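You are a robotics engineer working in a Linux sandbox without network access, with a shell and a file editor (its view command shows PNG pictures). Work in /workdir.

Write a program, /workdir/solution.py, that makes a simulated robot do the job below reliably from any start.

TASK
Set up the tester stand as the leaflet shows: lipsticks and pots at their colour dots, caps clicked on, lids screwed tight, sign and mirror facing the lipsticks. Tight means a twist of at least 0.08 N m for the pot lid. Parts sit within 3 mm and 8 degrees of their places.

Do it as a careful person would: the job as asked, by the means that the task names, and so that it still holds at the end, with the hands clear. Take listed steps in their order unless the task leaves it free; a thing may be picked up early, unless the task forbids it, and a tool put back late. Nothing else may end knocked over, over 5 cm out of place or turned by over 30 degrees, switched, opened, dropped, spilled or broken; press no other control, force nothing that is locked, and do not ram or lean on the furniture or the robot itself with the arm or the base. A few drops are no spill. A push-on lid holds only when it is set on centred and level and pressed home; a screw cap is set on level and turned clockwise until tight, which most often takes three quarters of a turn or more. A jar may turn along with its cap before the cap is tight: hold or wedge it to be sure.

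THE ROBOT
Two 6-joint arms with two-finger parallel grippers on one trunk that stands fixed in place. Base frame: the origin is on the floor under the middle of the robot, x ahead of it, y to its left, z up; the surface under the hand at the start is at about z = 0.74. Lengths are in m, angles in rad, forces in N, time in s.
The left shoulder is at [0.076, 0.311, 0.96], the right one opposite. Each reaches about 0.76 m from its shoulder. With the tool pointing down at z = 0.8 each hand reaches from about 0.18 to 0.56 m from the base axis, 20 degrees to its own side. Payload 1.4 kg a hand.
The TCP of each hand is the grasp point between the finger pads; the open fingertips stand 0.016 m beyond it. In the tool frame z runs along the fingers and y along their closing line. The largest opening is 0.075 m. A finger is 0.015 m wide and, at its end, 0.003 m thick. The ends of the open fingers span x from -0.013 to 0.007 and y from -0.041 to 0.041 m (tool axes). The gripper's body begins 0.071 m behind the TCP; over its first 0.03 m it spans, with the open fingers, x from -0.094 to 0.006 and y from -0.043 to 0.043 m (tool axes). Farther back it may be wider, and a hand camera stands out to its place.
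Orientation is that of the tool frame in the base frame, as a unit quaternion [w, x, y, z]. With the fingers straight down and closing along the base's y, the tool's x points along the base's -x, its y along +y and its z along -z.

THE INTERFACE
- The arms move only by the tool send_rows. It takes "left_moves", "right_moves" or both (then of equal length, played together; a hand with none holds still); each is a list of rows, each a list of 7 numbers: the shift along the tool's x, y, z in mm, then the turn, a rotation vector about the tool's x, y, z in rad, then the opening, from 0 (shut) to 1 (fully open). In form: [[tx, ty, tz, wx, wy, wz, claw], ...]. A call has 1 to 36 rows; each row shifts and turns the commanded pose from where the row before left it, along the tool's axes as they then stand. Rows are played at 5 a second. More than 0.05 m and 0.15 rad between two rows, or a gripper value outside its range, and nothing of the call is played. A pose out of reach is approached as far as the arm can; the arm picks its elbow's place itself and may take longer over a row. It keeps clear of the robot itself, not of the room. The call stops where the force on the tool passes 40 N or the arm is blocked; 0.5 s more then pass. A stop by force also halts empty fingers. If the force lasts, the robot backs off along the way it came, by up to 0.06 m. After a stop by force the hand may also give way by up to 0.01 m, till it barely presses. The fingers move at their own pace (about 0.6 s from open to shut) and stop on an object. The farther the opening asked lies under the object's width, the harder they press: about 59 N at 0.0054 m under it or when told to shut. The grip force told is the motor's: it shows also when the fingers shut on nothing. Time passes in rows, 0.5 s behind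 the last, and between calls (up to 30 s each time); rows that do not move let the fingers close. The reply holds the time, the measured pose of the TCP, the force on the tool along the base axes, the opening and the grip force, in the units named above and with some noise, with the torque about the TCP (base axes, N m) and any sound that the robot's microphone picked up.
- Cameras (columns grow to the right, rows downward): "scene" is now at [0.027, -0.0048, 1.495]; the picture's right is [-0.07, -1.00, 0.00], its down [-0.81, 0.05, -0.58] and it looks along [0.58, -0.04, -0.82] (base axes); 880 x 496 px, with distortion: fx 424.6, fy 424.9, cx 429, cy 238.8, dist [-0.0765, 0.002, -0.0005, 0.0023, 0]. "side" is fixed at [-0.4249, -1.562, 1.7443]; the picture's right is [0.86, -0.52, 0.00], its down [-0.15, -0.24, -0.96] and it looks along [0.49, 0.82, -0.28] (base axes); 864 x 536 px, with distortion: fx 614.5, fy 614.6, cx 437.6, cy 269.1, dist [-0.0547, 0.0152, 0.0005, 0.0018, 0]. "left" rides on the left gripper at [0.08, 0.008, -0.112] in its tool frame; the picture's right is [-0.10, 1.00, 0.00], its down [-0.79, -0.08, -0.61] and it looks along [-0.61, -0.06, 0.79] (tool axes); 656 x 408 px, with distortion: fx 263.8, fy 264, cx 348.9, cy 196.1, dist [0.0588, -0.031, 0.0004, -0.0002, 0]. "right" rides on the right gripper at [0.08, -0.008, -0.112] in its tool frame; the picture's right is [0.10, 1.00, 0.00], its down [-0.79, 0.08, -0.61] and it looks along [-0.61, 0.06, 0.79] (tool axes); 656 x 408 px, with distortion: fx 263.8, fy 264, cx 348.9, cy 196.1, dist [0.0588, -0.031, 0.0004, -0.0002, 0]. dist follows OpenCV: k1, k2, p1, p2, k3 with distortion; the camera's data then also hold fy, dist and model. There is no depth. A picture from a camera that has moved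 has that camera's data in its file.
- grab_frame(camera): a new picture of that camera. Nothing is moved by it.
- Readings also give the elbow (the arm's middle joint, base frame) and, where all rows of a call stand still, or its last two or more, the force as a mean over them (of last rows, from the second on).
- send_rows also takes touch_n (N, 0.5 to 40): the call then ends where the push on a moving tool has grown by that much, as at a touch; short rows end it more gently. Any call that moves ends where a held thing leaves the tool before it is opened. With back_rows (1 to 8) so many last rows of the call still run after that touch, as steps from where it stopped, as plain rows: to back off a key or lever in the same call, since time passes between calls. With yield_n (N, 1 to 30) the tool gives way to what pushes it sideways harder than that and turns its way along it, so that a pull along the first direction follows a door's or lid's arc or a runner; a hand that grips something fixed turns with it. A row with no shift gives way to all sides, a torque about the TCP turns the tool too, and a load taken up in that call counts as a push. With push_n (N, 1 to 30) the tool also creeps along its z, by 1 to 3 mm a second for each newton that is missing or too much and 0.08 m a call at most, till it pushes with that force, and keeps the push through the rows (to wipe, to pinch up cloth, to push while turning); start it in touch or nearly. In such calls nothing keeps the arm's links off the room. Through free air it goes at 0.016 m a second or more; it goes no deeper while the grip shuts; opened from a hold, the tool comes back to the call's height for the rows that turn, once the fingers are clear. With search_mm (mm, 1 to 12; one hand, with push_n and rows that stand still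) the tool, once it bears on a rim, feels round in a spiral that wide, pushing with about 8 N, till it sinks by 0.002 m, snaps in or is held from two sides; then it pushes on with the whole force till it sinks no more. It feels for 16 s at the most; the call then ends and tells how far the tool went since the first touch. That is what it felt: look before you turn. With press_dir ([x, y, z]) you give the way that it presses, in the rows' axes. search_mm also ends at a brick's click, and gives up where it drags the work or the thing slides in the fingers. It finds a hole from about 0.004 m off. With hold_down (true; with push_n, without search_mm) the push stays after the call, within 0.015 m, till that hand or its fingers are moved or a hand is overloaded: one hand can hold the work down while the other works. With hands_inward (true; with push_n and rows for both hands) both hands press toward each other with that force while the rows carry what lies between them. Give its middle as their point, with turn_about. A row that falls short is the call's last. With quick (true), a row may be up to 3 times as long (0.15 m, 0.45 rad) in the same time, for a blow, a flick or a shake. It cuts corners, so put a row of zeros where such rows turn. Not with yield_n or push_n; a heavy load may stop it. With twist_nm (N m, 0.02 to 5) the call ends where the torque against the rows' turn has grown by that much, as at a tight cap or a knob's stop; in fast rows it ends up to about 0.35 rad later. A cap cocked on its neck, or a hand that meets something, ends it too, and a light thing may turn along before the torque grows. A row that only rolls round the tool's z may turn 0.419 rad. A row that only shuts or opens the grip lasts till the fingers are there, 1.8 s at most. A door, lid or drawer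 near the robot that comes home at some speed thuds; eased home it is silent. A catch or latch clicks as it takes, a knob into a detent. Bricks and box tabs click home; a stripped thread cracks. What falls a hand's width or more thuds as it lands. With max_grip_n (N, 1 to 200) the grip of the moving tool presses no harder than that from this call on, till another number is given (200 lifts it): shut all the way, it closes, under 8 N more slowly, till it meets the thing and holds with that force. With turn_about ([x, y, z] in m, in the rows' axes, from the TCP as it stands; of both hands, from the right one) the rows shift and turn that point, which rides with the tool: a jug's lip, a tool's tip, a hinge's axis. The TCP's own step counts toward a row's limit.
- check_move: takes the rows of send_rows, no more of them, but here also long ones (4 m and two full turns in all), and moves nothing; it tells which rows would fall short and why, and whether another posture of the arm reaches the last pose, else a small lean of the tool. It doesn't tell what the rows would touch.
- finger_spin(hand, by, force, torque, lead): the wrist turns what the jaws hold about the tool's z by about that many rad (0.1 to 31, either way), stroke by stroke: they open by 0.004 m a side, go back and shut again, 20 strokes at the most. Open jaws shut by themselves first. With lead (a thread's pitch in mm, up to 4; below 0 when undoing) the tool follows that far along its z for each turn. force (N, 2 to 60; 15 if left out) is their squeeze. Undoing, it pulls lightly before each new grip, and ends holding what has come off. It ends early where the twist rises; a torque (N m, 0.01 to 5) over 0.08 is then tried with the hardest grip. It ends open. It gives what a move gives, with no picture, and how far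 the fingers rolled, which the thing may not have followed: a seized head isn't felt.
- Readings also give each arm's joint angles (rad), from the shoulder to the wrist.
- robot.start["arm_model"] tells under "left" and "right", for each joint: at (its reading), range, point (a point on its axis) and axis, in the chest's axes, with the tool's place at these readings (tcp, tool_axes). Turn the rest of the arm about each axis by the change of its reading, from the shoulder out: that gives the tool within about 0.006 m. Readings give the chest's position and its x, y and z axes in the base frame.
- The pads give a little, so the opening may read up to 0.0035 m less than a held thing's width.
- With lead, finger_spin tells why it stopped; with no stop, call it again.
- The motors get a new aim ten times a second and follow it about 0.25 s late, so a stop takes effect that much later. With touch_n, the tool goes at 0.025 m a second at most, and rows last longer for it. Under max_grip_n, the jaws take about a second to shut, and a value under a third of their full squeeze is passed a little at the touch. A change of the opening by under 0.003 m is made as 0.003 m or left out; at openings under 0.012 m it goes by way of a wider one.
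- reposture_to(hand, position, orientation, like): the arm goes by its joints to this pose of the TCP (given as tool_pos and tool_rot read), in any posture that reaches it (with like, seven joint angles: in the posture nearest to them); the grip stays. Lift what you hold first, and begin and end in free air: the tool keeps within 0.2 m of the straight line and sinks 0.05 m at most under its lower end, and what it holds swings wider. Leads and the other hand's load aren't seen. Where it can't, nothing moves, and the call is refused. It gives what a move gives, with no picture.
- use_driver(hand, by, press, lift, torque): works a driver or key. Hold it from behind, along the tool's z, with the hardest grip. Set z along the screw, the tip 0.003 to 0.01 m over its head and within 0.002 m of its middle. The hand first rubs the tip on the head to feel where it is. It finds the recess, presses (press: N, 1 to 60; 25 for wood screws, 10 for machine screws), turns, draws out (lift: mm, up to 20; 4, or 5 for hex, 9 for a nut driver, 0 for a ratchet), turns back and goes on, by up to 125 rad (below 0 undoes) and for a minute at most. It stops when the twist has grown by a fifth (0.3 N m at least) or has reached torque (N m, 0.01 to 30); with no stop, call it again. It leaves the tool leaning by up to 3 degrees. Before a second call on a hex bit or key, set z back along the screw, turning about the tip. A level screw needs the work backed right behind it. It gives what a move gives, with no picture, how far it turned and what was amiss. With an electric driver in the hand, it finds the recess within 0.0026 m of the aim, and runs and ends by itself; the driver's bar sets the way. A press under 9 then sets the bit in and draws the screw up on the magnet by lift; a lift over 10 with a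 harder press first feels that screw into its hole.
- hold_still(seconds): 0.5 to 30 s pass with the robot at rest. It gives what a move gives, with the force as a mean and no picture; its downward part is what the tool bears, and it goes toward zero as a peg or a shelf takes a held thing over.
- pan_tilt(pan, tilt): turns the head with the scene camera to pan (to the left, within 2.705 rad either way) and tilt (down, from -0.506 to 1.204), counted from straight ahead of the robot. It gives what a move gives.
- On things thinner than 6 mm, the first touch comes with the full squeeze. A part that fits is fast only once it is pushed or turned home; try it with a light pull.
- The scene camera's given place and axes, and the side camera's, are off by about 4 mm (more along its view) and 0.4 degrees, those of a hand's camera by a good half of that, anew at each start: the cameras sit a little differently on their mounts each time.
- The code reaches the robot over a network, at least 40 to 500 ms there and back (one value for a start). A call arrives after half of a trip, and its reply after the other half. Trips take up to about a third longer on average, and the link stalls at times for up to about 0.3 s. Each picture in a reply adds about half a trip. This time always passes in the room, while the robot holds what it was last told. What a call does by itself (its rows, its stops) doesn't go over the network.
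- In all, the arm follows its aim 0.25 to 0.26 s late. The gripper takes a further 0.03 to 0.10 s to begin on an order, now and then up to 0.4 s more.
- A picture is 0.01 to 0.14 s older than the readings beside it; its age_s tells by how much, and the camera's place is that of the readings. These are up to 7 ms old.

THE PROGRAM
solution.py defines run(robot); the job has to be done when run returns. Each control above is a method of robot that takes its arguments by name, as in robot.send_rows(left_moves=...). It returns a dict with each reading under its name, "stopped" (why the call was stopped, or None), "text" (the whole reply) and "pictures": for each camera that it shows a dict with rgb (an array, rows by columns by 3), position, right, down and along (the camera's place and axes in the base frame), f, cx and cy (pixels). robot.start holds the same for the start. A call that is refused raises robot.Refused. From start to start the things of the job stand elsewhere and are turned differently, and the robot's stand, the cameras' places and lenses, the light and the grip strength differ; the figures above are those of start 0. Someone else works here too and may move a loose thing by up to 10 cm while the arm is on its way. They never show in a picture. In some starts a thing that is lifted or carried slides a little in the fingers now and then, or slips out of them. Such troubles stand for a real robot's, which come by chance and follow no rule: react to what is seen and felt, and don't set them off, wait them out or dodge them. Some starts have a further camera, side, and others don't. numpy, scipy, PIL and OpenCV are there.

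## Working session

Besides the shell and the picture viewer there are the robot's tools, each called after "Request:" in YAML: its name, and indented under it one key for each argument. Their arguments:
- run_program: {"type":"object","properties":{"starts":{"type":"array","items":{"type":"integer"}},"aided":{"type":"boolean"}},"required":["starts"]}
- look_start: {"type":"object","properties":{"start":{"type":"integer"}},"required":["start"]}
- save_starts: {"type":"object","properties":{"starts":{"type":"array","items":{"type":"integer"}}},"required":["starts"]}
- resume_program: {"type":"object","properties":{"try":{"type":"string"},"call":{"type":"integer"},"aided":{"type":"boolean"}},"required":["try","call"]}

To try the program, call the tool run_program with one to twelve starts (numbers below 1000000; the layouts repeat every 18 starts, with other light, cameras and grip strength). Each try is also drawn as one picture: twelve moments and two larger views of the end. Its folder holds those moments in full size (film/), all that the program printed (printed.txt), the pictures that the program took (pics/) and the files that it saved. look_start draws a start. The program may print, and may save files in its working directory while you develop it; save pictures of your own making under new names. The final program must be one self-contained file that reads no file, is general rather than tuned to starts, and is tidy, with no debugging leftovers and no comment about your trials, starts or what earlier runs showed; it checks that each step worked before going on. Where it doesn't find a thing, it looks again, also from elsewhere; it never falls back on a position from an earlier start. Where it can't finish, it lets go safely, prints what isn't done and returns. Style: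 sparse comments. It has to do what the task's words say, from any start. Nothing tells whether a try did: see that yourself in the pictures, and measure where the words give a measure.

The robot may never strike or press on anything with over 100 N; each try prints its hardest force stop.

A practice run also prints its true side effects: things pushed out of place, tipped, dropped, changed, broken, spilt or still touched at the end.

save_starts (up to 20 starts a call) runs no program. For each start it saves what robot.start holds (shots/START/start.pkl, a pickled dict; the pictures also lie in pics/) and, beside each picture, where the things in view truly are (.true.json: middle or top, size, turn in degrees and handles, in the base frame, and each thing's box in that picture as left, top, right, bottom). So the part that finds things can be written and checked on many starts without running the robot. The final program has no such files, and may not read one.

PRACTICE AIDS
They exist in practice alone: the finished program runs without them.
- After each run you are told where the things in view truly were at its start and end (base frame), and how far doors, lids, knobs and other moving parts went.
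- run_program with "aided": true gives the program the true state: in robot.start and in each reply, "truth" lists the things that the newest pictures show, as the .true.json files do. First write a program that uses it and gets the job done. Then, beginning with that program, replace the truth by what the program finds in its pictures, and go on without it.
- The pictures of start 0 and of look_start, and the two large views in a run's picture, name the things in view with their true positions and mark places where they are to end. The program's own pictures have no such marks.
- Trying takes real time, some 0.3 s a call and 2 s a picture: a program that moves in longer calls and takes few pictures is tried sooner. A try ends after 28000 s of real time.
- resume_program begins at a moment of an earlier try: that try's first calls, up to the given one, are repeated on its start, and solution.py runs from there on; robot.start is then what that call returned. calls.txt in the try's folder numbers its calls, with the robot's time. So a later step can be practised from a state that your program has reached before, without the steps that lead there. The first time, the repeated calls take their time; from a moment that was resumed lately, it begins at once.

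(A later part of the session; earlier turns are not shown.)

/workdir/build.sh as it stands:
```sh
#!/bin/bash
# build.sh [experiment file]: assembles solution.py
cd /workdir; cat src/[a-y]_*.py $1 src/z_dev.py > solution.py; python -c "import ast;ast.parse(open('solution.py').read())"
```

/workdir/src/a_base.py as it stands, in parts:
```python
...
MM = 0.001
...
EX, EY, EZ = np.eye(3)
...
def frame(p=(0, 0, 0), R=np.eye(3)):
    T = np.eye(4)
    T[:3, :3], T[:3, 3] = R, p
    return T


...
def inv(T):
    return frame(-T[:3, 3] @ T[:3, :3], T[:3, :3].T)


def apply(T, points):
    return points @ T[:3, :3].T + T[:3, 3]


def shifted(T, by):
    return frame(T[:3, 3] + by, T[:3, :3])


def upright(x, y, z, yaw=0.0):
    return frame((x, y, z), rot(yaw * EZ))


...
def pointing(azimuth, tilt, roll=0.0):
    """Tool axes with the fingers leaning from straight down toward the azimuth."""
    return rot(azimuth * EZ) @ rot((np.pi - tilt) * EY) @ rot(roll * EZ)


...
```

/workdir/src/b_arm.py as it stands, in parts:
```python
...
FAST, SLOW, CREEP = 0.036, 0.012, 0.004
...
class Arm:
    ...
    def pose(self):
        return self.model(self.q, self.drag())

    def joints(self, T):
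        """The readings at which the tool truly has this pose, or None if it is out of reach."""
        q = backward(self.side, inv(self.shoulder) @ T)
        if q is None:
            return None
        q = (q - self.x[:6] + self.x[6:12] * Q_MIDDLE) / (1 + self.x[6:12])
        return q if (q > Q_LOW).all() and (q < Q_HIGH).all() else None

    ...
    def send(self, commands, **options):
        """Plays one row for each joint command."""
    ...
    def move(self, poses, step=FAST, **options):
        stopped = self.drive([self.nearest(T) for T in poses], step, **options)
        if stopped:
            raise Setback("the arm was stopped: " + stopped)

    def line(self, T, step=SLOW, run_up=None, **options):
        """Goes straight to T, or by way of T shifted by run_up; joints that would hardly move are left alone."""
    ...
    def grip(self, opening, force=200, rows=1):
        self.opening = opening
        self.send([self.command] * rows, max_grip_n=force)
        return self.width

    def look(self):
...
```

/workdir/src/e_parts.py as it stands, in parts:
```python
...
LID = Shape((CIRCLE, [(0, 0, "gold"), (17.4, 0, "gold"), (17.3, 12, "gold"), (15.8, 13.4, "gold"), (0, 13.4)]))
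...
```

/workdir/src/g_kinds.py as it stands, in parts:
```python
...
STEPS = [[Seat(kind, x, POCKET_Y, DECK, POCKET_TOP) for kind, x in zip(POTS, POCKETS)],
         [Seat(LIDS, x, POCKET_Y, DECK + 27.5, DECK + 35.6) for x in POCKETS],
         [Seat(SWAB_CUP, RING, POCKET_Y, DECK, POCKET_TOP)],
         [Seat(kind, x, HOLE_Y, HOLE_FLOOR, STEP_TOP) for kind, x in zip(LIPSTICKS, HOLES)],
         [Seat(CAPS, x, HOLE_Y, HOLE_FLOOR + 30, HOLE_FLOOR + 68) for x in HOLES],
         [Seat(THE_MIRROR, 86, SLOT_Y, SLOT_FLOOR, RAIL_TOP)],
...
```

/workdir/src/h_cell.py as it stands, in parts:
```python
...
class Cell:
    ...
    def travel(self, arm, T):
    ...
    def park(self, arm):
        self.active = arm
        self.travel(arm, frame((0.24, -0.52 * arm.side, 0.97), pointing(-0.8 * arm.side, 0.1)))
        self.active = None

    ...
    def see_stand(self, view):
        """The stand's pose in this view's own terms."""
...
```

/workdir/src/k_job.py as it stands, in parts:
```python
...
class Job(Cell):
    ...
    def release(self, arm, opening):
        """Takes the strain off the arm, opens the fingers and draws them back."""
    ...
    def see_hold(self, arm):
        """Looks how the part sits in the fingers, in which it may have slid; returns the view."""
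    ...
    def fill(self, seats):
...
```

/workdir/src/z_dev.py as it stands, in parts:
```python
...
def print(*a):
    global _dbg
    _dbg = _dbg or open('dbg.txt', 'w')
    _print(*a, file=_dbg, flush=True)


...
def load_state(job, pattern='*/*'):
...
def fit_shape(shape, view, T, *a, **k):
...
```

Request:
resume_program:
  try: "025_start6"
  call: 157

```text
start 6: the program ran to its end; ended at 624 s after 201 calls; force stops 0; side effects: tester pot yellow is still touched; tester lid1 is still touched; picture: runs/028_start6/film.png
truly, at the start (base frame, m): tester stand middle [0.526, -0.065, 0.76], turned 165.0 degrees; tester lipstick middle [0.53, 0.165, 0.78], turned -90.0 degrees; tester lipstick middle [0.3, 0.301, 0.774], turned -157.0 degrees; tester lipstick middle [0.489, 0.083, 0.78], turned -69.0 degrees; tester lipstick middle [0.537, 0.248, 0.78], turned -138.0 degrees; tester lipstick middle [0.449, 0.229, 0.78], turned 110.0 degrees; cream pot middle [0.475, -0.44, 0.764], turned -90.0 degrees; cream pot middle [0.485, -0.265, 0.764], turned 15.0 degrees; cream pot middle [0.479, -0.333, 0.764], turned 154.0 degrees; swab cup middle [0.629, -0.266, 0.78], turned 87.0 degrees; tester sign middle [0.655, 0.19, 0.796], turned -90.0 degrees; tester mirror middle [0.655, -0.415, 0.796], turned -90.0 degrees; lipstick cap middle [0.572, 0.294, 0.756], turned -79.0 degrees; lipstick cap middle [0.607, 0.224, 0.756], turned -103.0 degrees; lipstick cap middle [0.569, 0.154, 0.756], turned 124.0 degrees; lipstick cap middle [0.613, 0.103, 0.756], turned 96.0 degrees
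truly, at the end (base frame, m): tester stand middle [0.336, -0.06, 0.76], turned -92.0 degrees; tester lipstick middle [0.53, 0.165, 0.78], turned -90.0 degrees; tester lipstick middle [0.3, 0.301, 0.774], turned -157.0 degrees; tester lipstick middle [0.489, 0.083, 0.78], turned -69.0 degrees; tester lipstick middle [0.537, 0.248, 0.78], turned -138.0 degrees; tester lipstick middle [0.449, 0.229, 0.78], turned 110.0 degrees; cream pot middle [0.347, 0.037, 0.778], turned -2.0 degrees; cream pot middle [0.344, -0.026, 0.778], turned -2.0 degrees; cream pot middle [0.343, -0.091, 0.778], turned 178.0 degrees; swab cup middle [0.629, -0.266, 0.78], turned 87.0 degrees; tester sign middle [0.655, 0.19, 0.796], turned -90.0 degrees; tester mirror middle [0.655, -0.415, 0.796], turned -90.0 degrees; lipstick cap middle [0.572, 0.294, 0.756], turned -79.0 degrees; lipstick cap middle [0.607, 0.224, 0.756], turned -103.0 degrees; lipstick cap middle [0.569, 0.154, 0.756], turned 124.0 degrees; lipstick cap middle [0.613, 0.103, 0.756], turned 96.0 degrees
e self.press_on if part.kind is CAPS else self.insert)(arm, seat, rim)
    ~~~~~~~~~~~~~~~~~~~~~~~~~~~~~~~~~~~~~~~~~~~~~~~~~~~~~~~~~~~~~~~~~~~~~~~~~~~~~~~~~~~~~~~~~~~~~^^^^^^^^^^^^^^^^
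  File "solution.py", line 1792, in screw_on
    arm.move([at(z,t-step/2),at(z,t)],SLOW,free=False);report('turn %.2f'%t)
    ~~~~~~~~^^^^^^^^^^^^^^^^^^^^^^^^^^^^^^^^^^^^^^^^^^
  File "solution.py", line 239, in move
    raise Setback("the arm was stopped: " + stopped)
<run_path>.Setback: the arm was stopped: stopped in row 1 (right hand): the held thing left the tool; the commanded pose is now the measured one
```

```bash
cd /workdir; grep -v "^stand\|^sharpen\|^spot\|^hold\|^miss" runs/028*/dbg.txt | cut -c1-130
```

```text
LOADED /workdir/runs/025_start6/pots.state 0.026135489491050594
===== lid call 0 269.3
take lid 0.5 True lean 0.0 skew 0.0 0.049 0.01
width 0.0335 17.9
hover [-0.8 -1.   4.4] [-9.  8.] F [-0.1 -1.3  1.2] 0.0335 q6 -1.848 lag -10.0 tz -0.05
hover [1.5 0.2 4.2] [-1. -0.] F [0.8 0.7 0.9] 0.0335 q6 -1.847 lag -11.0 tz -0.05
down [ 1.1 -0.1 -2.4] [3. 1.] F [0.4 0.8 6.3] 0.0335 q6 -1.843 lag 13.0 tz 0.08
turn 0.40 [ 1.  -0.7 -2.5] [-2.  0.] F [-4.3 -3.9  1.9] 0.0335 q6 -1.447 lag 19.0 tz 0.07
turn 0.80 [-0.2 -0.8 -2.7] [ 0. -2.] F [-4.2 -5.7  1.9] 0.0335 q6 -1.063 lag 23.0 tz 0.06
turn 1.20 [-1.1 -0.9 -3. ] [-8. -0.] F [-6.5 -6.4  1.2] 0.0335 q6 -0.682 lag 17.0 tz 0.05
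turn 1.60 [-2.1 -1.  -3.2] [-7. -0.] F [-5.4 -6.2  1.3] 0.0335 q6 -0.312 lag 14.0 tz 0.11
turn 2.00 [-2.2 -0.6 -3.5] [-7.  5.] F [-3.9 -3.8  1.3] 0.0335 q6 0.047 lag 19.0 tz 0.05
turn 2.40 [-1.9 -0.1 -3.3] [-4.  4.] F [3.8 4.6 1.4] 0.0335 q6 0.405 lag 25.0 tz 0.07
turn 2.80 [-1.6  0.4 -3.4] [0. 3.] F [5.  5.6 0.7] 0.0335 q6 0.775 lag 24.0 tz 0.09
turn 3.20 [-1.5  0.8 -3.5] [ 5. -4.] F [4.5 4.  0.4] 0.0335 q6 1.161 lag 17.0 tz 0.06
turn 3.60 [-1.4  1.4 -3.9] [ 9. -2.] F [3.8 3.7 0.8] 0.0335 q6 1.55 lag 19.0 tz 0.06
lid 0.45697939768259893 [-2.4107  1.797  -8.2985]
regrip [ 0.9 -0.8 -9.2] [-0.  2.] F [-0.7 -0.1  1.6] 0.0496 q6 -1.845 lag -15.0 tz -0.07
gripped [ 2.6 -0.5 -8.4] [-12. -17.] F [ 0.3 -0.3  6.2] 0.036 q6 -1.859 lag -1.0 tz 0.11
turn 0.15 [ 0.7 -0.9 -7.7] [-12.  -8.] F [-1.4 -3.2  1.2] 0.0341 q6 -1.702 lag 27.0 tz 0.16
turn 0.30 [ 0.7 -1.5 -7.7] [-10.  -7.] F [-2.7 -4.3  0.5] 0.0341 q6 -1.555 lag 31.0 tz 0.15
turn 0.45 [ 0.3 -1.8 -7.9] [-10.  -5.] F [-3.9 -6.   1.3] 0.0338 q6 -1.405 lag 29.0 tz 0.18
turn 0.60 [ 0.  -2.2 -7.5] [-8.  2.] F [-4.6 -5.4  1.2] 0.0338 q6 -1.262 lag 32.0 tz 0.12
turn 0.75 [-0.5 -2.5 -7.8] [-12.  -2.] F [-5.4 -5.3  0.8] 0.0338 q6 -1.117 lag 31.0 tz 0.21
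turn 0.90 [-1.1 -2.6 -7.7] [-14.   2.] F [-5.  -5.6  1.5] 0.0338 q6 -0.972 lag 29.0 tz 0.17
turn 1.05 [-1.6 -3.  -7.6] [-12.   3.] F [-4.4 -5.7  0.7] 0.0338 q6 -0.836 lag 34.0 tz 0.16
turn 1.20 [-2.  -3.2 -7.6] [-14.   9.] F [-5.3 -5.6  0.3] 0.0338 q6 -0.686 lag 23.0 tz 0.09
turn 1.35 [-2.7 -3.  -7.7] [-16.   6.] F [-5.3 -6.   1.3] 0.0338 q6 -0.541 lag 16.0 tz 0.06
turn 1.50 [-3.4 -2.9 -7.7] [-11.   8.] F [-6.7 -5.9  0.3] 0.0338 q6 -0.414 lag 27.0 tz 0.13
turn 1.65 [-3.9 -2.7 -7.8] [-15.   9.] F [-4.1 -2.9  1.3] 0.0338 q6 -0.279 lag 29.0 tz 0.19
turn 1.80 [-4.5 -2.1 -7.8] [-11.  11.] F [-5.6 -3.5  0.9] 0.0338 q6 -0.145 lag 31.0 tz 0.22
turn 1.95 [-4.8 -1.9 -7.9] [-13.  11.] F [-7.  -5.4  1.2] 0.0338 q6 -0.009 lag 31.0 tz 0.18
turn 2.10 [-4.6 -1.2 -7.3] [-5. 12.] F [6.  5.8 0.4] 0.0338 q6 0.129 lag 30.0 tz 0.2
turn 2.25 [-4.6 -1.  -7.5] [-8. 11.] F [5.1 5.8 0.6] 0.0338 q6 0.264 lag 31.0 tz 0.15
turn 2.40 [-5.  -0.3 -7.6] [-5.  7.] F [ 5.5  6.4 -0.1] 0.0338 q6 0.4 lag 32.0 tz 0.16
turn 2.55 [-4.9 -0.1 -7.7] [-4.  7.] F [ 2.1  4.7 -0.8] 0.0338 q6 0.538 lag 32.0 tz 0.22
turn 2.70 [-5.   0.7 -7.7] [-5.  9.] F [3.6 6.  0.6] 0.0338 q6 0.679 lag 29.0 tz 0.14
turn 2.85 [-5.   1.3 -8.1] [-1.  4.] F [3.5 5.3 0.4] 0.0338 q6 0.831 lag 17.0 tz 0.03
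turn 3.00 [-4.9  1.7 -8. ] [-2.  5.] F [4.7 6.3 0.2] 0.0338 q6 0.972 lag 17.0 tz 0.07
turn 3.15 [-4.4  2.  -7.6] [1. 3.] F [3.2 5.5 0.2] 0.0338 q6 1.101 lag 31.0 tz 0.19
turn 3.30 [-4.1  2.7 -7.6] [1. 2.] F [3.4 5.  0.6] 0.0338 q6 1.244 lag 33.0 tz 0.19
turn 3.45 [-3.9  2.8 -7.6] [ 4. -4.] F [3.2 5.  0.6] 0.0338 q6 1.388 lag 35.0 tz 0.15
turn 3.60 [-3.6  3.2 -7.7] [ 6. -4.] F [ 3.   4.8 -0.2] 0.0338 q6 1.541 lag 31.0 tz 0.18
lid 0.359833583298263 [-3.9628  3.7442 -9.226 ]
regrip [ 0.1 -2.5 -9.3] [-5. -0.] F [-0.2 -0.8  2.3] 0.0496 q6 -1.841 lag -16.0 tz -0.04
gripped [ 1.9  0.4 -8. ] [ -8. -22.] F [0.3 0.4 5.8] 0.036 q6 -1.855 lag -2.0 tz 0.1
turn 0.15 [ 0.9 -0.8 -7.7] [ -8. -15.] F [-2.6 -4.   2.3] 0.0341 q6 -1.702 lag 27.0 tz 0.16
turn 0.30 [ 0.9 -1.3 -7.7] [-10. -12.] F [-1.3 -3.5  2.4] 0.0341 q6 -1.548 lag 23.0 tz 0.15
turn 0.45 [ 0.5 -2.  -7.7] [-5. -8.] F [-3.7 -5.7  0.9] 0.0341 q6 -1.405 lag 29.0 tz 0.16
turn 0.60 [ 0.1 -2.4 -7.9] [-9. -2.] F [-4.2 -4.5  0.7] 0.0341 q6 -1.255 lag 25.0 tz 0.15
turn 0.75 [-0.9 -2.4 -7.8] [-11.  -1.] F [-3.9 -5.   1.8] 0.0341 q6 -1.115 lag 29.0 tz 0.17
turn 0.90 [-1.6 -2.9 -7.6] [-15.   0.] F [-5.6 -5.7  0.8] 0.0341 q6 -0.97 lag 26.0 tz 0.14
turn 1.05 [-1.9 -2.7 -7.8] [-10.  -1.] F [-5.7 -6.2  1.4] 0.0341 q6 -0.827 lag 24.0 tz 0.16
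turn 1.20 [-2.5 -2.9 -7.8] [-8.  1.] F [-3.2 -5.2  0.7] 0.0341 q6 -0.682 lag 19.0 tz 0.06
turn 1.35 [-3.3 -3.  -7.8] [-10.   9.] F [-6.5 -6.7  1.3] 0.0341 q6 -0.543 lag 18.0 tz 0.06
turn 1.50 [-3.5 -2.7 -7.9] [-17.  10.] F [-3.4 -2.9  3. ] 0.0341 q6 -0.407 lag 20.0 tz 0.12
turn 1.65 [-4.6 -3.  -7.8] [-14.  13.] F [-6.6 -5.6  0.6] 0.0341 q6 -0.281 lag 30.0 tz 0.17
turn 1.80 [-4.9 -2.5 -7.9] [-15.  12.] F [-1.1 -0.1  2.7] 0.0341 q6 -0.143 lag 29.0 tz 0.25
turn 1.95 [-5.3 -2.1 -7.8] [-12.  15.] F [-5.4 -5.4  0.5] 0.0341 q6 -0.014 lag 36.0 tz 0.24
turn 2.10 [-5.  -1.4 -7.9] [-6.  9.] F [1.3 2.6 0.2] 0.0341 q6 0.119 lag 39.0 tz 0.31
turn 2.25 [-5.4 -0.6 -7.7] [-10.  13.] F [ 3.4  3.3 -0.9] 0.0341 q6 0.253 lag 42.0 tz 0.34
turn 2.40 [-7.2 -1.3 -7.6] [-11.  13.] F [ 2.7  5.1 -0.1] 0.0347 q6 0.389 lag 43.0 tz 0.31
turn 2.55 [-8.4 -0.6 -7.8] [-10.  14.] F [4.5 6.2 0.8] 0.0344 q6 0.545 lag 24.0 tz 0.22
turn 2.70 [-9.1  0.3 -7.9] [-10.  20.] F [ 2.3  3.8 -0.5] 0.0338 q6 0.682 lag 26.0 tz 0.24
turn 2.85 [-9.3  1.6 -7.9] [-3. 16.] F [3.9 6.2 0.5] 0.0344 q6 0.817 lag 31.0 tz 0.23
turn 3.00 [-10.2   2.8  -7.9] [-0. 13.] F [3.3 5.6 1.5] 0.0347 q6 0.955 lag 34.0 tz 0.21
turn 3.15 [-8.8  3.8 -7.9] [ 3. 15.] F [2.3 6.6 1.8] 0.0338 q6 1.112 lag 19.0 tz 0.09
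turn 3.30 [-6.9  4.1 -7.8] [13.  4.] F [3.6 4.3 0.6] 0.0341 q6 1.237 lag 39.0 tz 0.32
turn 3.45 [-4.4  3.5 -7.8] [15.  2.] F [3.2 5.  0.4] 0.0347 q6 1.384 lag 39.0 tz 0.25
turn 3.60 [-2.1  2.2 -7.5] [12. -5.] F [3.6 3.9 1. ] 0.0344 q6 1.543 lag 28.0 tz 0.2
lid 0.3932919673430614 [-2.6592  2.052  -8.4218]
regrip [ 1.  -0.7 -8.4] [2. 0.] F [ 0.4 -0.8  2.3] 0.0502 q6 -1.84 lag -18.0 tz -0.02
gripped [ 2.7 -0.4 -7.8] [ -3. -13.] F [ 0.  -0.1  4. ] 0.0335 q6 -1.841 lag -17.0 tz -0.06
still [ 2.7 -0.5 -7.8] [ -4. -14.] F [ 1.  -0.6  4.2] 0.0335 q6 -1.841 lag -17.0 tz -0.04
seated 0.57 [    0.2    -0.      2.6    -0.2     0.1 -1745.3]
===== lid call 106 455.4
take lid 0.66 True lean 0.0 skew 0.0 0.049 0.01
width 0.0341 15.7
SLID 0.001 0.0 0.46061293284098304 0.4381137509499826 0.422576186477497 0.45076971925714965
hover [-3.2 -3.   0.5] [-14.  18.] F [-0.5  0.6  1.5] 0.0341 q6 -1.808 lag -13.0 tz -0.06
hover [ 0.3 -0.4  1.8] [-5.  2.] F [ 3.7  3.7 -1.3] 0.0341 q6 -1.806 lag -15.0 tz -0.04
down [-0.3  1.4 -3.6] [-3.  5.] F [-0.7  0.8  5.5] 0.0341 q6 -1.806 lag -16.0 tz 0.0
turn 0.40 [-0.4  0.1 -3.5] [-4.  1.] F [-3.9 -2.5  1.5] 0.0338 q6 -1.415 lag 22.0 tz 0.08
turn 0.80 [-1.3  1.  -3.9] [-1.  3.] F [-3.2 -3.5  1.5] 0.0338 q6 -1.026 lag 18.0 tz 0.04
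turn 1.20 [-1.2  0.4 -4.1] [-9.  9.] F [-4.1 -4.6  1.3] 0.0338 q6 -0.654 lag 18.0 tz 0.11
turn 1.60 [-1.3  0.6 -4.5] [-1.  8.] F [-4.6 -3.6  1.4] 0.0338 q6 -0.295 lag 23.0 tz 0.07
turn 2.00 [-1.3  0.6 -4.7] [-4.  7.] F [-3.4 -2.8  1.3] 0.0338 q6 0.068 lag 20.0 tz 0.1
turn 2.40 [-0.9  1.1 -4.7] [2. 5.] F [ 4.2  3.7 -0.3] 0.0338 q6 0.429 lag 21.0 tz 0.07
turn 2.80 [-0.9  1.3 -5.1] [1. 0.] F [4.5 3.9 0. ] 0.0338 q6 0.794 lag 23.0 tz 0.07
turn 3.20 [-0.9  1.1 -5. ] [7. 2.] F [4.3 2.7 1. ] 0.0338 q6 1.171 lag 23.0 tz 0.07
turn 3.60 [-0.8  1.  -5.4] [2. 0.] F [2.4 3.1 0. ] 0.0338 q6 1.564 lag 22.0 tz 0.08
lid 0.4799571137328248 [-0.8571  1.2445 -5.0682]
regrip [-0.6 -0.7 -6.1] [-4. -0.] F [1.  0.5 1.6] 0.0499 q6 -1.81 lag -13.0 tz -0.03
gripped [-1.2  0.5 -8. ] [-2. -5.] F [-1.6 -1.9  2.2] 0.0344 q6 -1.812 lag -11.0 tz -0.06
turn 0.15 [-0.6  0.5 -7.8] [-2.  3.] F [-2.4 -4.3 -0.4] 0.0344 q6 -1.672 lag 31.0 tz 0.15
turn 0.30 [-0.9  0.3 -7.7] [-3.  3.] F [-3.6 -4.3 -0.8] 0.0344 q6 -1.527 lag 36.0 tz 0.19
turn 0.45 [-1.   0.4 -7.5] [-2.  4.] F [-3.7 -4.1 -0.8] 0.0344 q6 -1.377 lag 34.0 tz 0.17
turn 0.60 [-1.3  0.5 -7.1] [-5.  2.] F [-3.9 -3.5 -0.2] 0.0344 q6 -1.229 lag 31.0 tz 0.16
turn 0.75 [-1.4  0.3 -7. ] [-5.  7.] F [-4.3 -4.7 -0.4] 0.0344 q6 -1.087 lag 32.0 tz 0.19
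turn 0.90 [-1.3  0.3 -6.9] [-4.  1.] F [-3.7 -5.2 -0.5] 0.0344 q6 -0.946 lag 33.0 tz 0.14
turn 1.05 [-1.4 -0.1 -7. ] [0. 8.] F [-4.2 -3.3  0.5] 0.0344 q6 -0.799 lag 25.0 tz 0.1
turn 1.20 [-1.6  0.2 -7.2] [-5.  7.] F [-5.2 -2.4  0.6] 0.0344 q6 -0.658 lag 23.0 tz 0.07
turn 1.35 [-1.9  0.1 -6.7] [-5.  1.] F [-5.8 -4.7 -0.5] 0.0344 q6 -0.52 lag 22.0 tz 0.14
turn 1.50 [-1.9  0.2 -6.6] [1. 7.] F [-5.  -3.3 -0.2] 0.0344 q6 -0.394 lag 32.0 tz 0.15
turn 1.65 [-1.7  0.2 -6.4] [-1.  4.] F [-3.9 -1.4  0.5] 0.0344 q6 -0.262 lag 36.0 tz 0.16
turn 1.80 [-2.2  0.3 -6.6] [-4.  4.] F [-3.4 -3.3  0.1] 0.0344 q6 -0.124 lag 33.0 tz 0.12
turn 1.95 [-2.1  1.  -8.4] [0. 1.] F [0.9 1.6 3.4] 0.0344 q6 0.007 lag 37.0 tz 0.21
turn 2.10 [-2.1  0.6 -8.3] [-2. -1.] F [4.3 5.  0.4] 0.0344 q6 0.148 lag 31.0 tz 0.18
turn 2.25 [-2.1  1.1 -8.3] [3. 4.] F [ 2.1  2.5 -1.9] 0.0344 q6 0.279 lag 35.0 tz 0.18
turn 2.40 [-2.   1.1 -8.3] [2. 2.] F [4.4 5.2 0.5] 0.0344 q6 0.419 lag 31.0 tz 0.17
turn 2.55 [-2.   1.1 -8.4] [-0. -0.] F [3.5 4.2 0. ] 0.0344 q6 0.559 lag 28.0 tz 0.14
turn 2.70 [-2.1  1.3 -8.2] [8. 8.] F [ 5.1  4.7 -0.3] 0.0344 q6 0.702 lag 23.0 tz 0.08
turn 2.85 [-1.9  1.5 -8.7] [1. 1.] F [3.8 3.4 0.1] 0.0344 q6 0.845 lag 19.0 tz 0.09
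turn 3.00 [-1.9  1.5 -8.4] [ 2. -1.] F [4.1 4.4 0.5] 0.0344 q6 0.97 lag 34.0 tz 0.19
turn 3.15 [-1.8  1.5 -8.3] [ 2. -1.] F [ 3.4  4.2 -0.5] 0.0344 q6 1.121 lag 25.0 tz 0.15
turn 3.30 [-1.7  1.6 -8.1] [ 3. -2.] F [ 3.9  4.6 -0.4] 0.0344 q6 1.258 lag 33.0 tz 0.19
turn 3.45 [-1.5  1.8 -8.2] [ 2. -0.] F [ 4.3  3.7 -0.6] 0.0344 q6 1.401 lag 36.0 tz 0.2
turn 3.60 [-1.4  1.8 -8.2] [ 2. -5.] F [ 4.3  4.5 -1.3] 0.0344 q6 1.553 lag 33.0 tz 0.19
lid 0.45012030345854503 [-1.8539  1.366  -8.4881]
regrip [-0.6  0.5 -9. ] [0. 1.] F [-0.1 -1.6  2. ] 0.0505 q6 -1.813 lag -10.0 tz -0.02
gripped [-0.1  0.6 -8. ] [-8. -4.] F [-0.4 -2.5  4.6] 0.035 q6 -1.82 lag -3.0 tz 0.02
turn 0.15 [-0.2  0.  -8. ] [-5.  3.] F [-3.3 -3.6  0.6] 0.0344 q6 -1.672 lag 30.0 tz 0.17
turn 0.30 [-0.1 -0.2 -8. ] [-4.  0.] F [-4.2 -4.3  0.2] 0.0344 q6 -1.52 lag 28.0 tz 0.16
turn 0.45 [-0.3 -0.3 -7.8] [-9.  4.] F [-3.2 -3.   0.7] 0.0344 q6 -1.375 lag 30.0 tz 0.16
turn 0.60 [-0.6 -0.4 -7.9] [-6.  6.] F [-5.3 -4.   1.2] 0.0344 q6 -1.232 lag 33.0 tz 0.17
turn 0.75 [-0.9 -0.5 -7.7] [-14.   3.] F [-4.4 -4.6  0.7] 0.0344 q6 -1.093 lag 37.0 tz 0.15
turn 0.90 [-1.3 -0.5 -8.1] [-10.   4.] F [-3.8 -5.   0.7] 0.0344 q6 -0.948 lag 33.0 tz 0.2
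turn 1.05 [-1.8 -0.6 -8.2] [-4.  1.] F [-3.8 -4.4  0. ] 0.0344 q6 -0.794 lag 19.0 tz 0.08
turn 1.20 [-1.8 -0.9 -8.1] [-2.  9.] F [-5.  -4.6  0.1] 0.0344 q6 -0.66 lag 23.0 tz 0.07
turn 1.35 [-2.1 -0.8 -8.1] [-10.   9.] F [-5.  -4.   0.4] 0.0344 q6 -0.524 lag 24.0 tz 0.11
turn 1.50 [-2.5 -0.5 -8.1] [ 1. 10.] F [-5.  -2.8  0.7] 0.0344 q6 -0.4 lag 37.0 tz 0.16
turn 1.65 [-2.8 -0.4 -8. ] [-9.  7.] F [-4.8 -4.5  0.6] 0.0344 q6 -0.262 lag 34.0 tz 0.22
turn 1.80 [-3.3 -0.2 -7.8] [-5. 16.] F [-5.1 -2.7  0.3] 0.0344 q6 -0.127 lag 34.0 tz 0.2
turn 1.95 [-3.1  0.1 -8.2] [-7. 10.] F [-1.1  0.9  3.5] 0.0344 q6 0.002 lag 40.0 tz 0.25
turn 2.10 [-3.   0.3 -8.1] [-4.  9.] F [4.7 4.1 0.6] 0.0344 q6 0.14 lag 37.0 tz 0.27
turn 2.25 [-2.9  0.6 -8.2] [-3.  5.] F [3.5 4.3 0.7] 0.0344 q6 0.269 lag 44.0 tz 0.28
turn 2.40 [-1.9  1.4 -8.1] [3. 3.] F [4.  4.4 0.2] 0.0344 q6 0.414 lag 35.0 tz 0.25
turn 2.55 [ 0.9  1.6 -8.3] [ 5. -0.] F [3.2 4.  1.1] 0.0338 q6 0.559 lag 26.0 tz 0.14
turn 2.70 [ 2.5  1.5 -8.3] [ 4. -9.] F [4.5 3.5 1.5] 0.0338 q6 0.674 lag 49.0 tz 0.32
turn 2.85 [ 5.6  0.1 -8.2] [ 10. -14.] F [5.3 2.8 0.7] 0.0344 q6 0.817 lag 45.0 tz 0.29
turn 3.00 [ 8.5 -2.8 -8. ] [ -3. -26.] F [4.9 2.7 1.1] 0.0335 q6 0.967 lag 36.0 tz 0.2
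turn 3.15 [ 9.3 -3.9 -8.1] [ -6. -26.] F [6.2 1.8 1.2] 0.0313 q6 1.122 lag 23.0 tz 0.1
turn 3.30 [ 14.7 -11.1  -7.7] [-19. -36.] F [ 5.8 -2.7  0.4] 0.0174 q6 1.274 lag 15.0 tz 0.03
STOPPED 200 stopped in row 1 (right hand): the held thing left the tool; the commanded pose is now the measured one
Traceback (most recent call last):
  File "solution.py", line 1853, in run
    _run(rec)
    ~~~~^^^^^
  File "solution.py", line 1809, in run
    job.fill(STEPS[1][:2])
    ~~~~~~~~^^^^^^^^^^^^^^
  File "solution.py", line 1767, in fill
    self.place(part, seat, plan)
    ~~~~~~~~~~^^^^^^^^^^^^^^^^^^
  File "solution.py", line 1747, in place
    (self.screw_on if part.kind is LIDS else self.press_on if part.kind is CAPS else self.insert)(arm, seat, rim)
    ~~~~~~~~~~~~~~~~~~~~~~~~~~~~~~~~~~~~~~~~~~~~~~~~~~~~~~~~~~~~~~~~~~~~~~~~~~~~~~~~~~~~~~~~~~~~~^^^^^^^^^^^^^^^^
  File "solution.py", line 1792, in screw_on
    arm.move([at(z,t-step/2),at(z,t)],SLOW,free=False);report('turn %.2f'%t)
    ~~~~~~~~^^^^^^^^^^^^^^^^^^^^^^^^^^^^^^^^^^^^^^^^^^
  File "solution.py", line 239, in move
    raise Setback("the arm was stopped: " + stopped)
<run_path>.Setback: the arm was stopped: stopped in row 1 (right hand): the held thing left the tool; the commanded pose is now th

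cpu 6 calls 202
```

```bash
cd /workdir; cat > exp/e12.py <<'E'
def touch(self,arm,p,tag,roll=0):
    T=frame(p+0.016*EZ,pointing(roll,0));arm.opening=0.0
    self.travel(arm,shifted(T,0.03*EZ));S=self.see_stand(arm.look())
    arm.move([shifted(T,.008*EZ)],CREEP);arm.move([shifted(T,-.006*EZ)],0.002,free=False);arm.send([arm.command]*2)
    print('TOUCH',tag,(apply(inv(S)@arm.pose(),0.016*EZ)*1e3).round(1),arm.force)
    arm.line(shifted(T,.02*EZ))
def screw_on(self, arm, seat, rim):
    spins=[a for a in np.arange(-7,7,0.05) if (q:=arm.joints(self.table.stand@rim@upright(0,0,0,a)@inv(arm.hold))) is not None and -1.9<q[5]<-1.8]
    rim=rim@upright(0,0,0,spins[0])
    mouth = self.table.stand @ rim
    def at(up,turn=0): return shifted(mouth, up*MM*EZ) @ upright(0,0,0,-turn) @ inv(arm.hold)
    def report(tag):
        print(tag, ((arm.pose() @ arm.hold - mouth)[:3, 3] * 1e3).round(1), 'Fz',arm.force[2], arm.width,'lag',((arm.command-arm.q)[5]*1e3).round(),'tz',arm.reply['right_wrist_torque'][2])
    self.travel(arm, at(20))
    mouth = self.see_stand(self.see_hold(arm)) @ rim
    arm.move([at(5)], CREEP); report('hover')
    mouth = self.see_stand(self.see_hold(arm)) @ rim
    arm.line(at(2), CREEP); report('hover')
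    arm.move([at(-7)], CREEP, free=False); report('down')
    print('hold',arm.hold[:3,3])
    z=-7;part=arm.held
    for stroke in range(4):
        step=0.9 if stroke==0 else 0.3
        for t in np.arange(step,3.7,step):
            z-=step*0.45
            arm.move([at(z,t-step*k/3) for k in (2,1,0)],SLOW,free=False);report('turn %.2f'%t)
            if (arm.command-arm.q)[5]>0.04: break
        tight=(arm.command-arm.q)[5]>0.04
        arm.held.T=arm.pose()@arm.hold
        self.release(arm,0.05)
        arm.move([at(20,a) for a in np.linspace(t,0,10)])
        v=arm.look();mouth=self.see_stand(v)@rim
        T,found=fit_shape(LID,v,shifted(mouth,-.006*EZ),np.eye(3),(0.001,0.001,0.01),(0.01,0.01,0.01));print('lid',found,(T-mouth)[:3,3]*1e3)
        touch(self,arm,mouth[:3,3]+.008*EZ,'lid')
        if tight: break
        arm.opening=0.05;self.travel(arm,at(20));v=arm.look();mouth=self.see_stand(v)@rim
        z=-2.5-1.5*stroke
        arm.line(at(z+8));arm.line(at(z));report('regrip');arm.grip(0,25);arm.held=part;report('gripped');arm.look()
Job.screw_on = screw_on
def run(robot):
    job = Job(robot)
    load_state(job)
    arm=job.arms['right'];S=job.table.stand
    touch(job,arm,apply(S,np.array([-98,10,55.6])*MM),'pot top')
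    touch(job,arm,apply(S,np.array([-98+14.5,10-14.5,48])*MM),'pot shoulder',0.785)
    touch(job,arm,apply(S,np.array([-25,-46,26.4])*MM),'step')
    job.fill(STEPS[1][:1])
    job.park(job.active)
E
./build.sh exp/e12.py
```

```text
(no output)
```

Request:
resume_program:
  try: "025_start6"
  call: 157

```text
start 6: the program ran to its end; ended at 525 s after 125 calls; force stops 0; side effects: none; picture: runs/029_start6/film.png
truly, at the start (base frame, m): tester stand middle [0.526, -0.065, 0.76], turned 165.0 degrees; tester lipstick middle [0.53, 0.165, 0.78], turned -90.0 degrees; tester lipstick middle [0.3, 0.301, 0.774], turned -157.0 degrees; tester lipstick middle [0.489, 0.083, 0.78], turned -69.0 degrees; tester lipstick middle [0.537, 0.248, 0.78], turned -138.0 degrees; tester lipstick middle [0.449, 0.229, 0.78], turned 110.0 degrees; cream pot middle [0.475, -0.44, 0.764], turned -90.0 degrees; cream pot middle [0.485, -0.265, 0.764], turned 15.0 degrees; cream pot middle [0.479, -0.333, 0.764], turned 154.0 degrees; swab cup middle [0.629, -0.266, 0.78], turned 87.0 degrees; tester sign middle [0.655, 0.19, 0.796], turned -90.0 degrees; tester mirror middle [0.655, -0.415, 0.796], turned -90.0 degrees; lipstick cap middle [0.572, 0.294, 0.756], turned -79.0 degrees; lipstick cap middle [0.607, 0.224, 0.756], turned -103.0 degrees; lipstick cap middle [0.569, 0.154, 0.756], turned 124.0 degrees; lipstick cap middle [0.613, 0.103, 0.756], turned 96.0 degrees
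truly, at the end (base frame, m): tester stand middle [0.336, -0.06, 0.76], turned -92.0 degrees; tester lipstick middle [0.53, 0.165, 0.78], turned -90.0 degrees; tester lipstick middle [0.3, 0.301, 0.774], turned -157.0 degrees; tester lipstick middle [0.489, 0.083, 0.78], turned -69.0 degrees; tester lipstick middle [0.537, 0.248, 0.78], turned -138.0 degrees; tester lipstick middle [0.449, 0.229, 0.78], turned 110.0 degrees; cream pot middle [0.348, 0.038, 0.778], turned -5.0 degrees; cream pot middle [0.345, -0.026, 0.778], turned -3.0 degrees; cream pot middle [0.343, -0.091, 0.778], turned 178.0 degrees; swab cup middle [0.629, -0.266, 0.78], turned 87.0 degrees; tester sign middle [0.655, 0.19, 0.796], turned -90.0 degrees; tester mirror middle [0.655, -0.415, 0.796], turned -90.0 degrees; lipstick cap middle [0.572, 0.294, 0.756], turned -79.0 degrees; lipstick cap middle [0.607, 0.224, 0.756], turned -103.0 degrees; lipstick cap middle [0.569, 0.154, 0.756], turned 124.0 degrees; lipstick cap middle [0.613, 0.103, 0.756], turned 96.0 degrees
```

```bash
cd /workdir; grep -v "^stand\|^sharpen\|^spot\|^miss" runs/029*/dbg.txt | cut -c1-130
```

```text
LOADED /workdir/runs/025_start6/pots.state 0.026135489491050594
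TOUCH pot top [-98.7  13.9  56.4] [ 1.7 -0.4  6.1]
TOUCH pot shoulder [-86.2  -0.9  55.9] [ 4.3  4.  11.1]
TOUCH step [-25.8 -46.3  25.7] [ 0.3 -0.7  6. ]
===== lid call 19 299.4
take lid 0.5 True lean 0.0 skew 0.0 0.049 0.01
width 0.0335 18.0
hold 0.46 [ 0.5  0.  -0.1 -0.  -0.4 -0. ] foot [ 0.4529  0.0193 -0.0651]
hold 0.47 [-0.1 -0.   0.1  0.   0.4  0. ] foot [-0.0979 -0.0338  0.0868]
hover [0.3 0.3 6.2] Fz 1.3 0.0335 lag -15.0 tz -0.06
hold 0.43 [ 0.1  0.  -0.  -0.   0.1 -0. ] foot [ 0.0657  0.0063 -0.0032]
hover [-0.7 -1.6  0.6] Fz 3.7 0.0335 lag -15.0 tz -0.01
down [-0.5 -1.5 -0.1] Fz 6.1 0.0335 lag -19.0 tz -0.03
hold [-0.0006 -0.      0.0203]
turn 0.90 [-1.9 -0.7 -3.8] Fz 1.3 0.0335 lag 17.0 tz 0.09
turn 1.80 [-2.5 -0.8 -4.2] Fz 1.5 0.0335 lag 19.0 tz 0.08
turn 2.70 [-2.3  0.5 -4.2] Fz 1.0 0.0335 lag 24.0 tz 0.09
turn 3.60 [-1.6  0.8 -4.7] Fz -0.2 0.0335 lag 22.0 tz 0.07
lid 0.5689954366439428 [-0.0689  0.3023 -2.9622]
TOUCH lid [-98.1  13.2  65.3] [1.4 0.9 5.9]
regrip [ 0.9  1.2 -3.3] Fz 1.9 0.0496 lag -15.0 tz -0.02
gripped [ 0.1  0.6 -4.6] Fz 2.3 0.0338 lag -15.0 tz -0.06
turn 0.30 [-0.4 -0.4 -2.7] Fz -0.6 0.0338 lag 23.0 tz 0.02
turn 0.60 [-0.9 -0.3 -1.7] Fz -1.1 0.0338 lag 21.0 tz 0.08
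turn 0.90 [-0.7 -0.6 -1.5] Fz -0.5 0.0338 lag 22.0 tz 0.09
turn 1.20 [-1.1 -0.2 -1.7] Fz 0.0 0.0338 lag 21.0 tz 0.12
turn 1.50 [-1.1 -0.8 -1. ] Fz -0.2 0.0338 lag 24.0 tz 0.05
turn 1.80 [-1.7 -0.8 -1.5] Fz -0.9 0.0338 lag 19.0 tz 0.06
turn 2.10 [-1.  -0.1 -4.8] Fz -0.2 0.0338 lag 23.0 tz 0.04
turn 2.40 [-1.4  0.  -5.9] Fz 0.1 0.0338 lag 22.0 tz 0.09
turn 2.70 [-1.3  0.3 -6.3] Fz -1.2 0.0338 lag 20.0 tz 0.1
turn 3.00 [-1.   0.4 -6.3] Fz -1.4 0.0338 lag 23.0 tz 0.06
turn 3.30 [-0.8  0.3 -6.3] Fz -0.2 0.0338 lag 18.0 tz 0.08
turn 3.60 [-0.5  0.9 -6.5] Fz -0.9 0.0338 lag 21.0 tz 0.08
lid 0.5349009911139886 [ 0.1139 -0.0505 -4.6521]
TOUCH lid [-98.5  10.1  63.8] [ 2.  -0.4  5.7]
regrip [ 1.9  2.5 -4.4] Fz -0.3 0.0499 lag -15.0 tz -0.03
gripped [ 1.3  1.8 -3.7] Fz 1.4 0.0341 lag -15.0 tz -0.02
turn 0.30 [ 0.9  0.6 -3.4] Fz -0.3 0.0341 lag 22.0 tz 0.04
turn 0.60 [ 0.9  0.1 -3.3] Fz 0.4 0.0341 lag 23.0 tz 0.08
turn 0.90 [ 0.8 -0.6 -3.5] Fz 0.1 0.0341 lag 18.0 tz 0.07
turn 1.20 [ 0.2 -1.  -2.8] Fz -0.7 0.0341 lag 18.0 tz 0.01
turn 1.50 [ 0.2 -1.3 -3. ] Fz 0.0 0.0341 lag 20.0 tz 0.09
turn 1.80 [-0.6 -1.9 -3. ] Fz -1.5 0.0341 lag 22.0 tz 0.07
turn 2.10 [-0.8 -1.9 -4.6] Fz -0.4 0.0341 lag 23.0 tz 0.05
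turn 2.40 [-1.5 -1.5 -4.7] Fz 0.3 0.0341 lag 23.0 tz 0.08
turn 2.70 [-1.9 -1.3 -4.7] Fz 0.0 0.0341 lag 35.0 tz 0.23
turn 3.00 [-0.9 -0.  -5.3] Fz -0.2 0.0338 lag 34.0 tz 0.21
turn 3.30 [-0.6  0.2 -5.7] Fz 0.7 0.0338 lag 66.0 tz 0.49
lid 0.5475334659084811 [-0.1246 -0.1476 -7.1667]
TOUCH lid [-97.6  10.6  62.1] [0.3 0.  4. ]
seated 0.56 [   -0.1    -0.      2.1    -0.5     0.4 -1745.3]
cpu 5 calls 126
```

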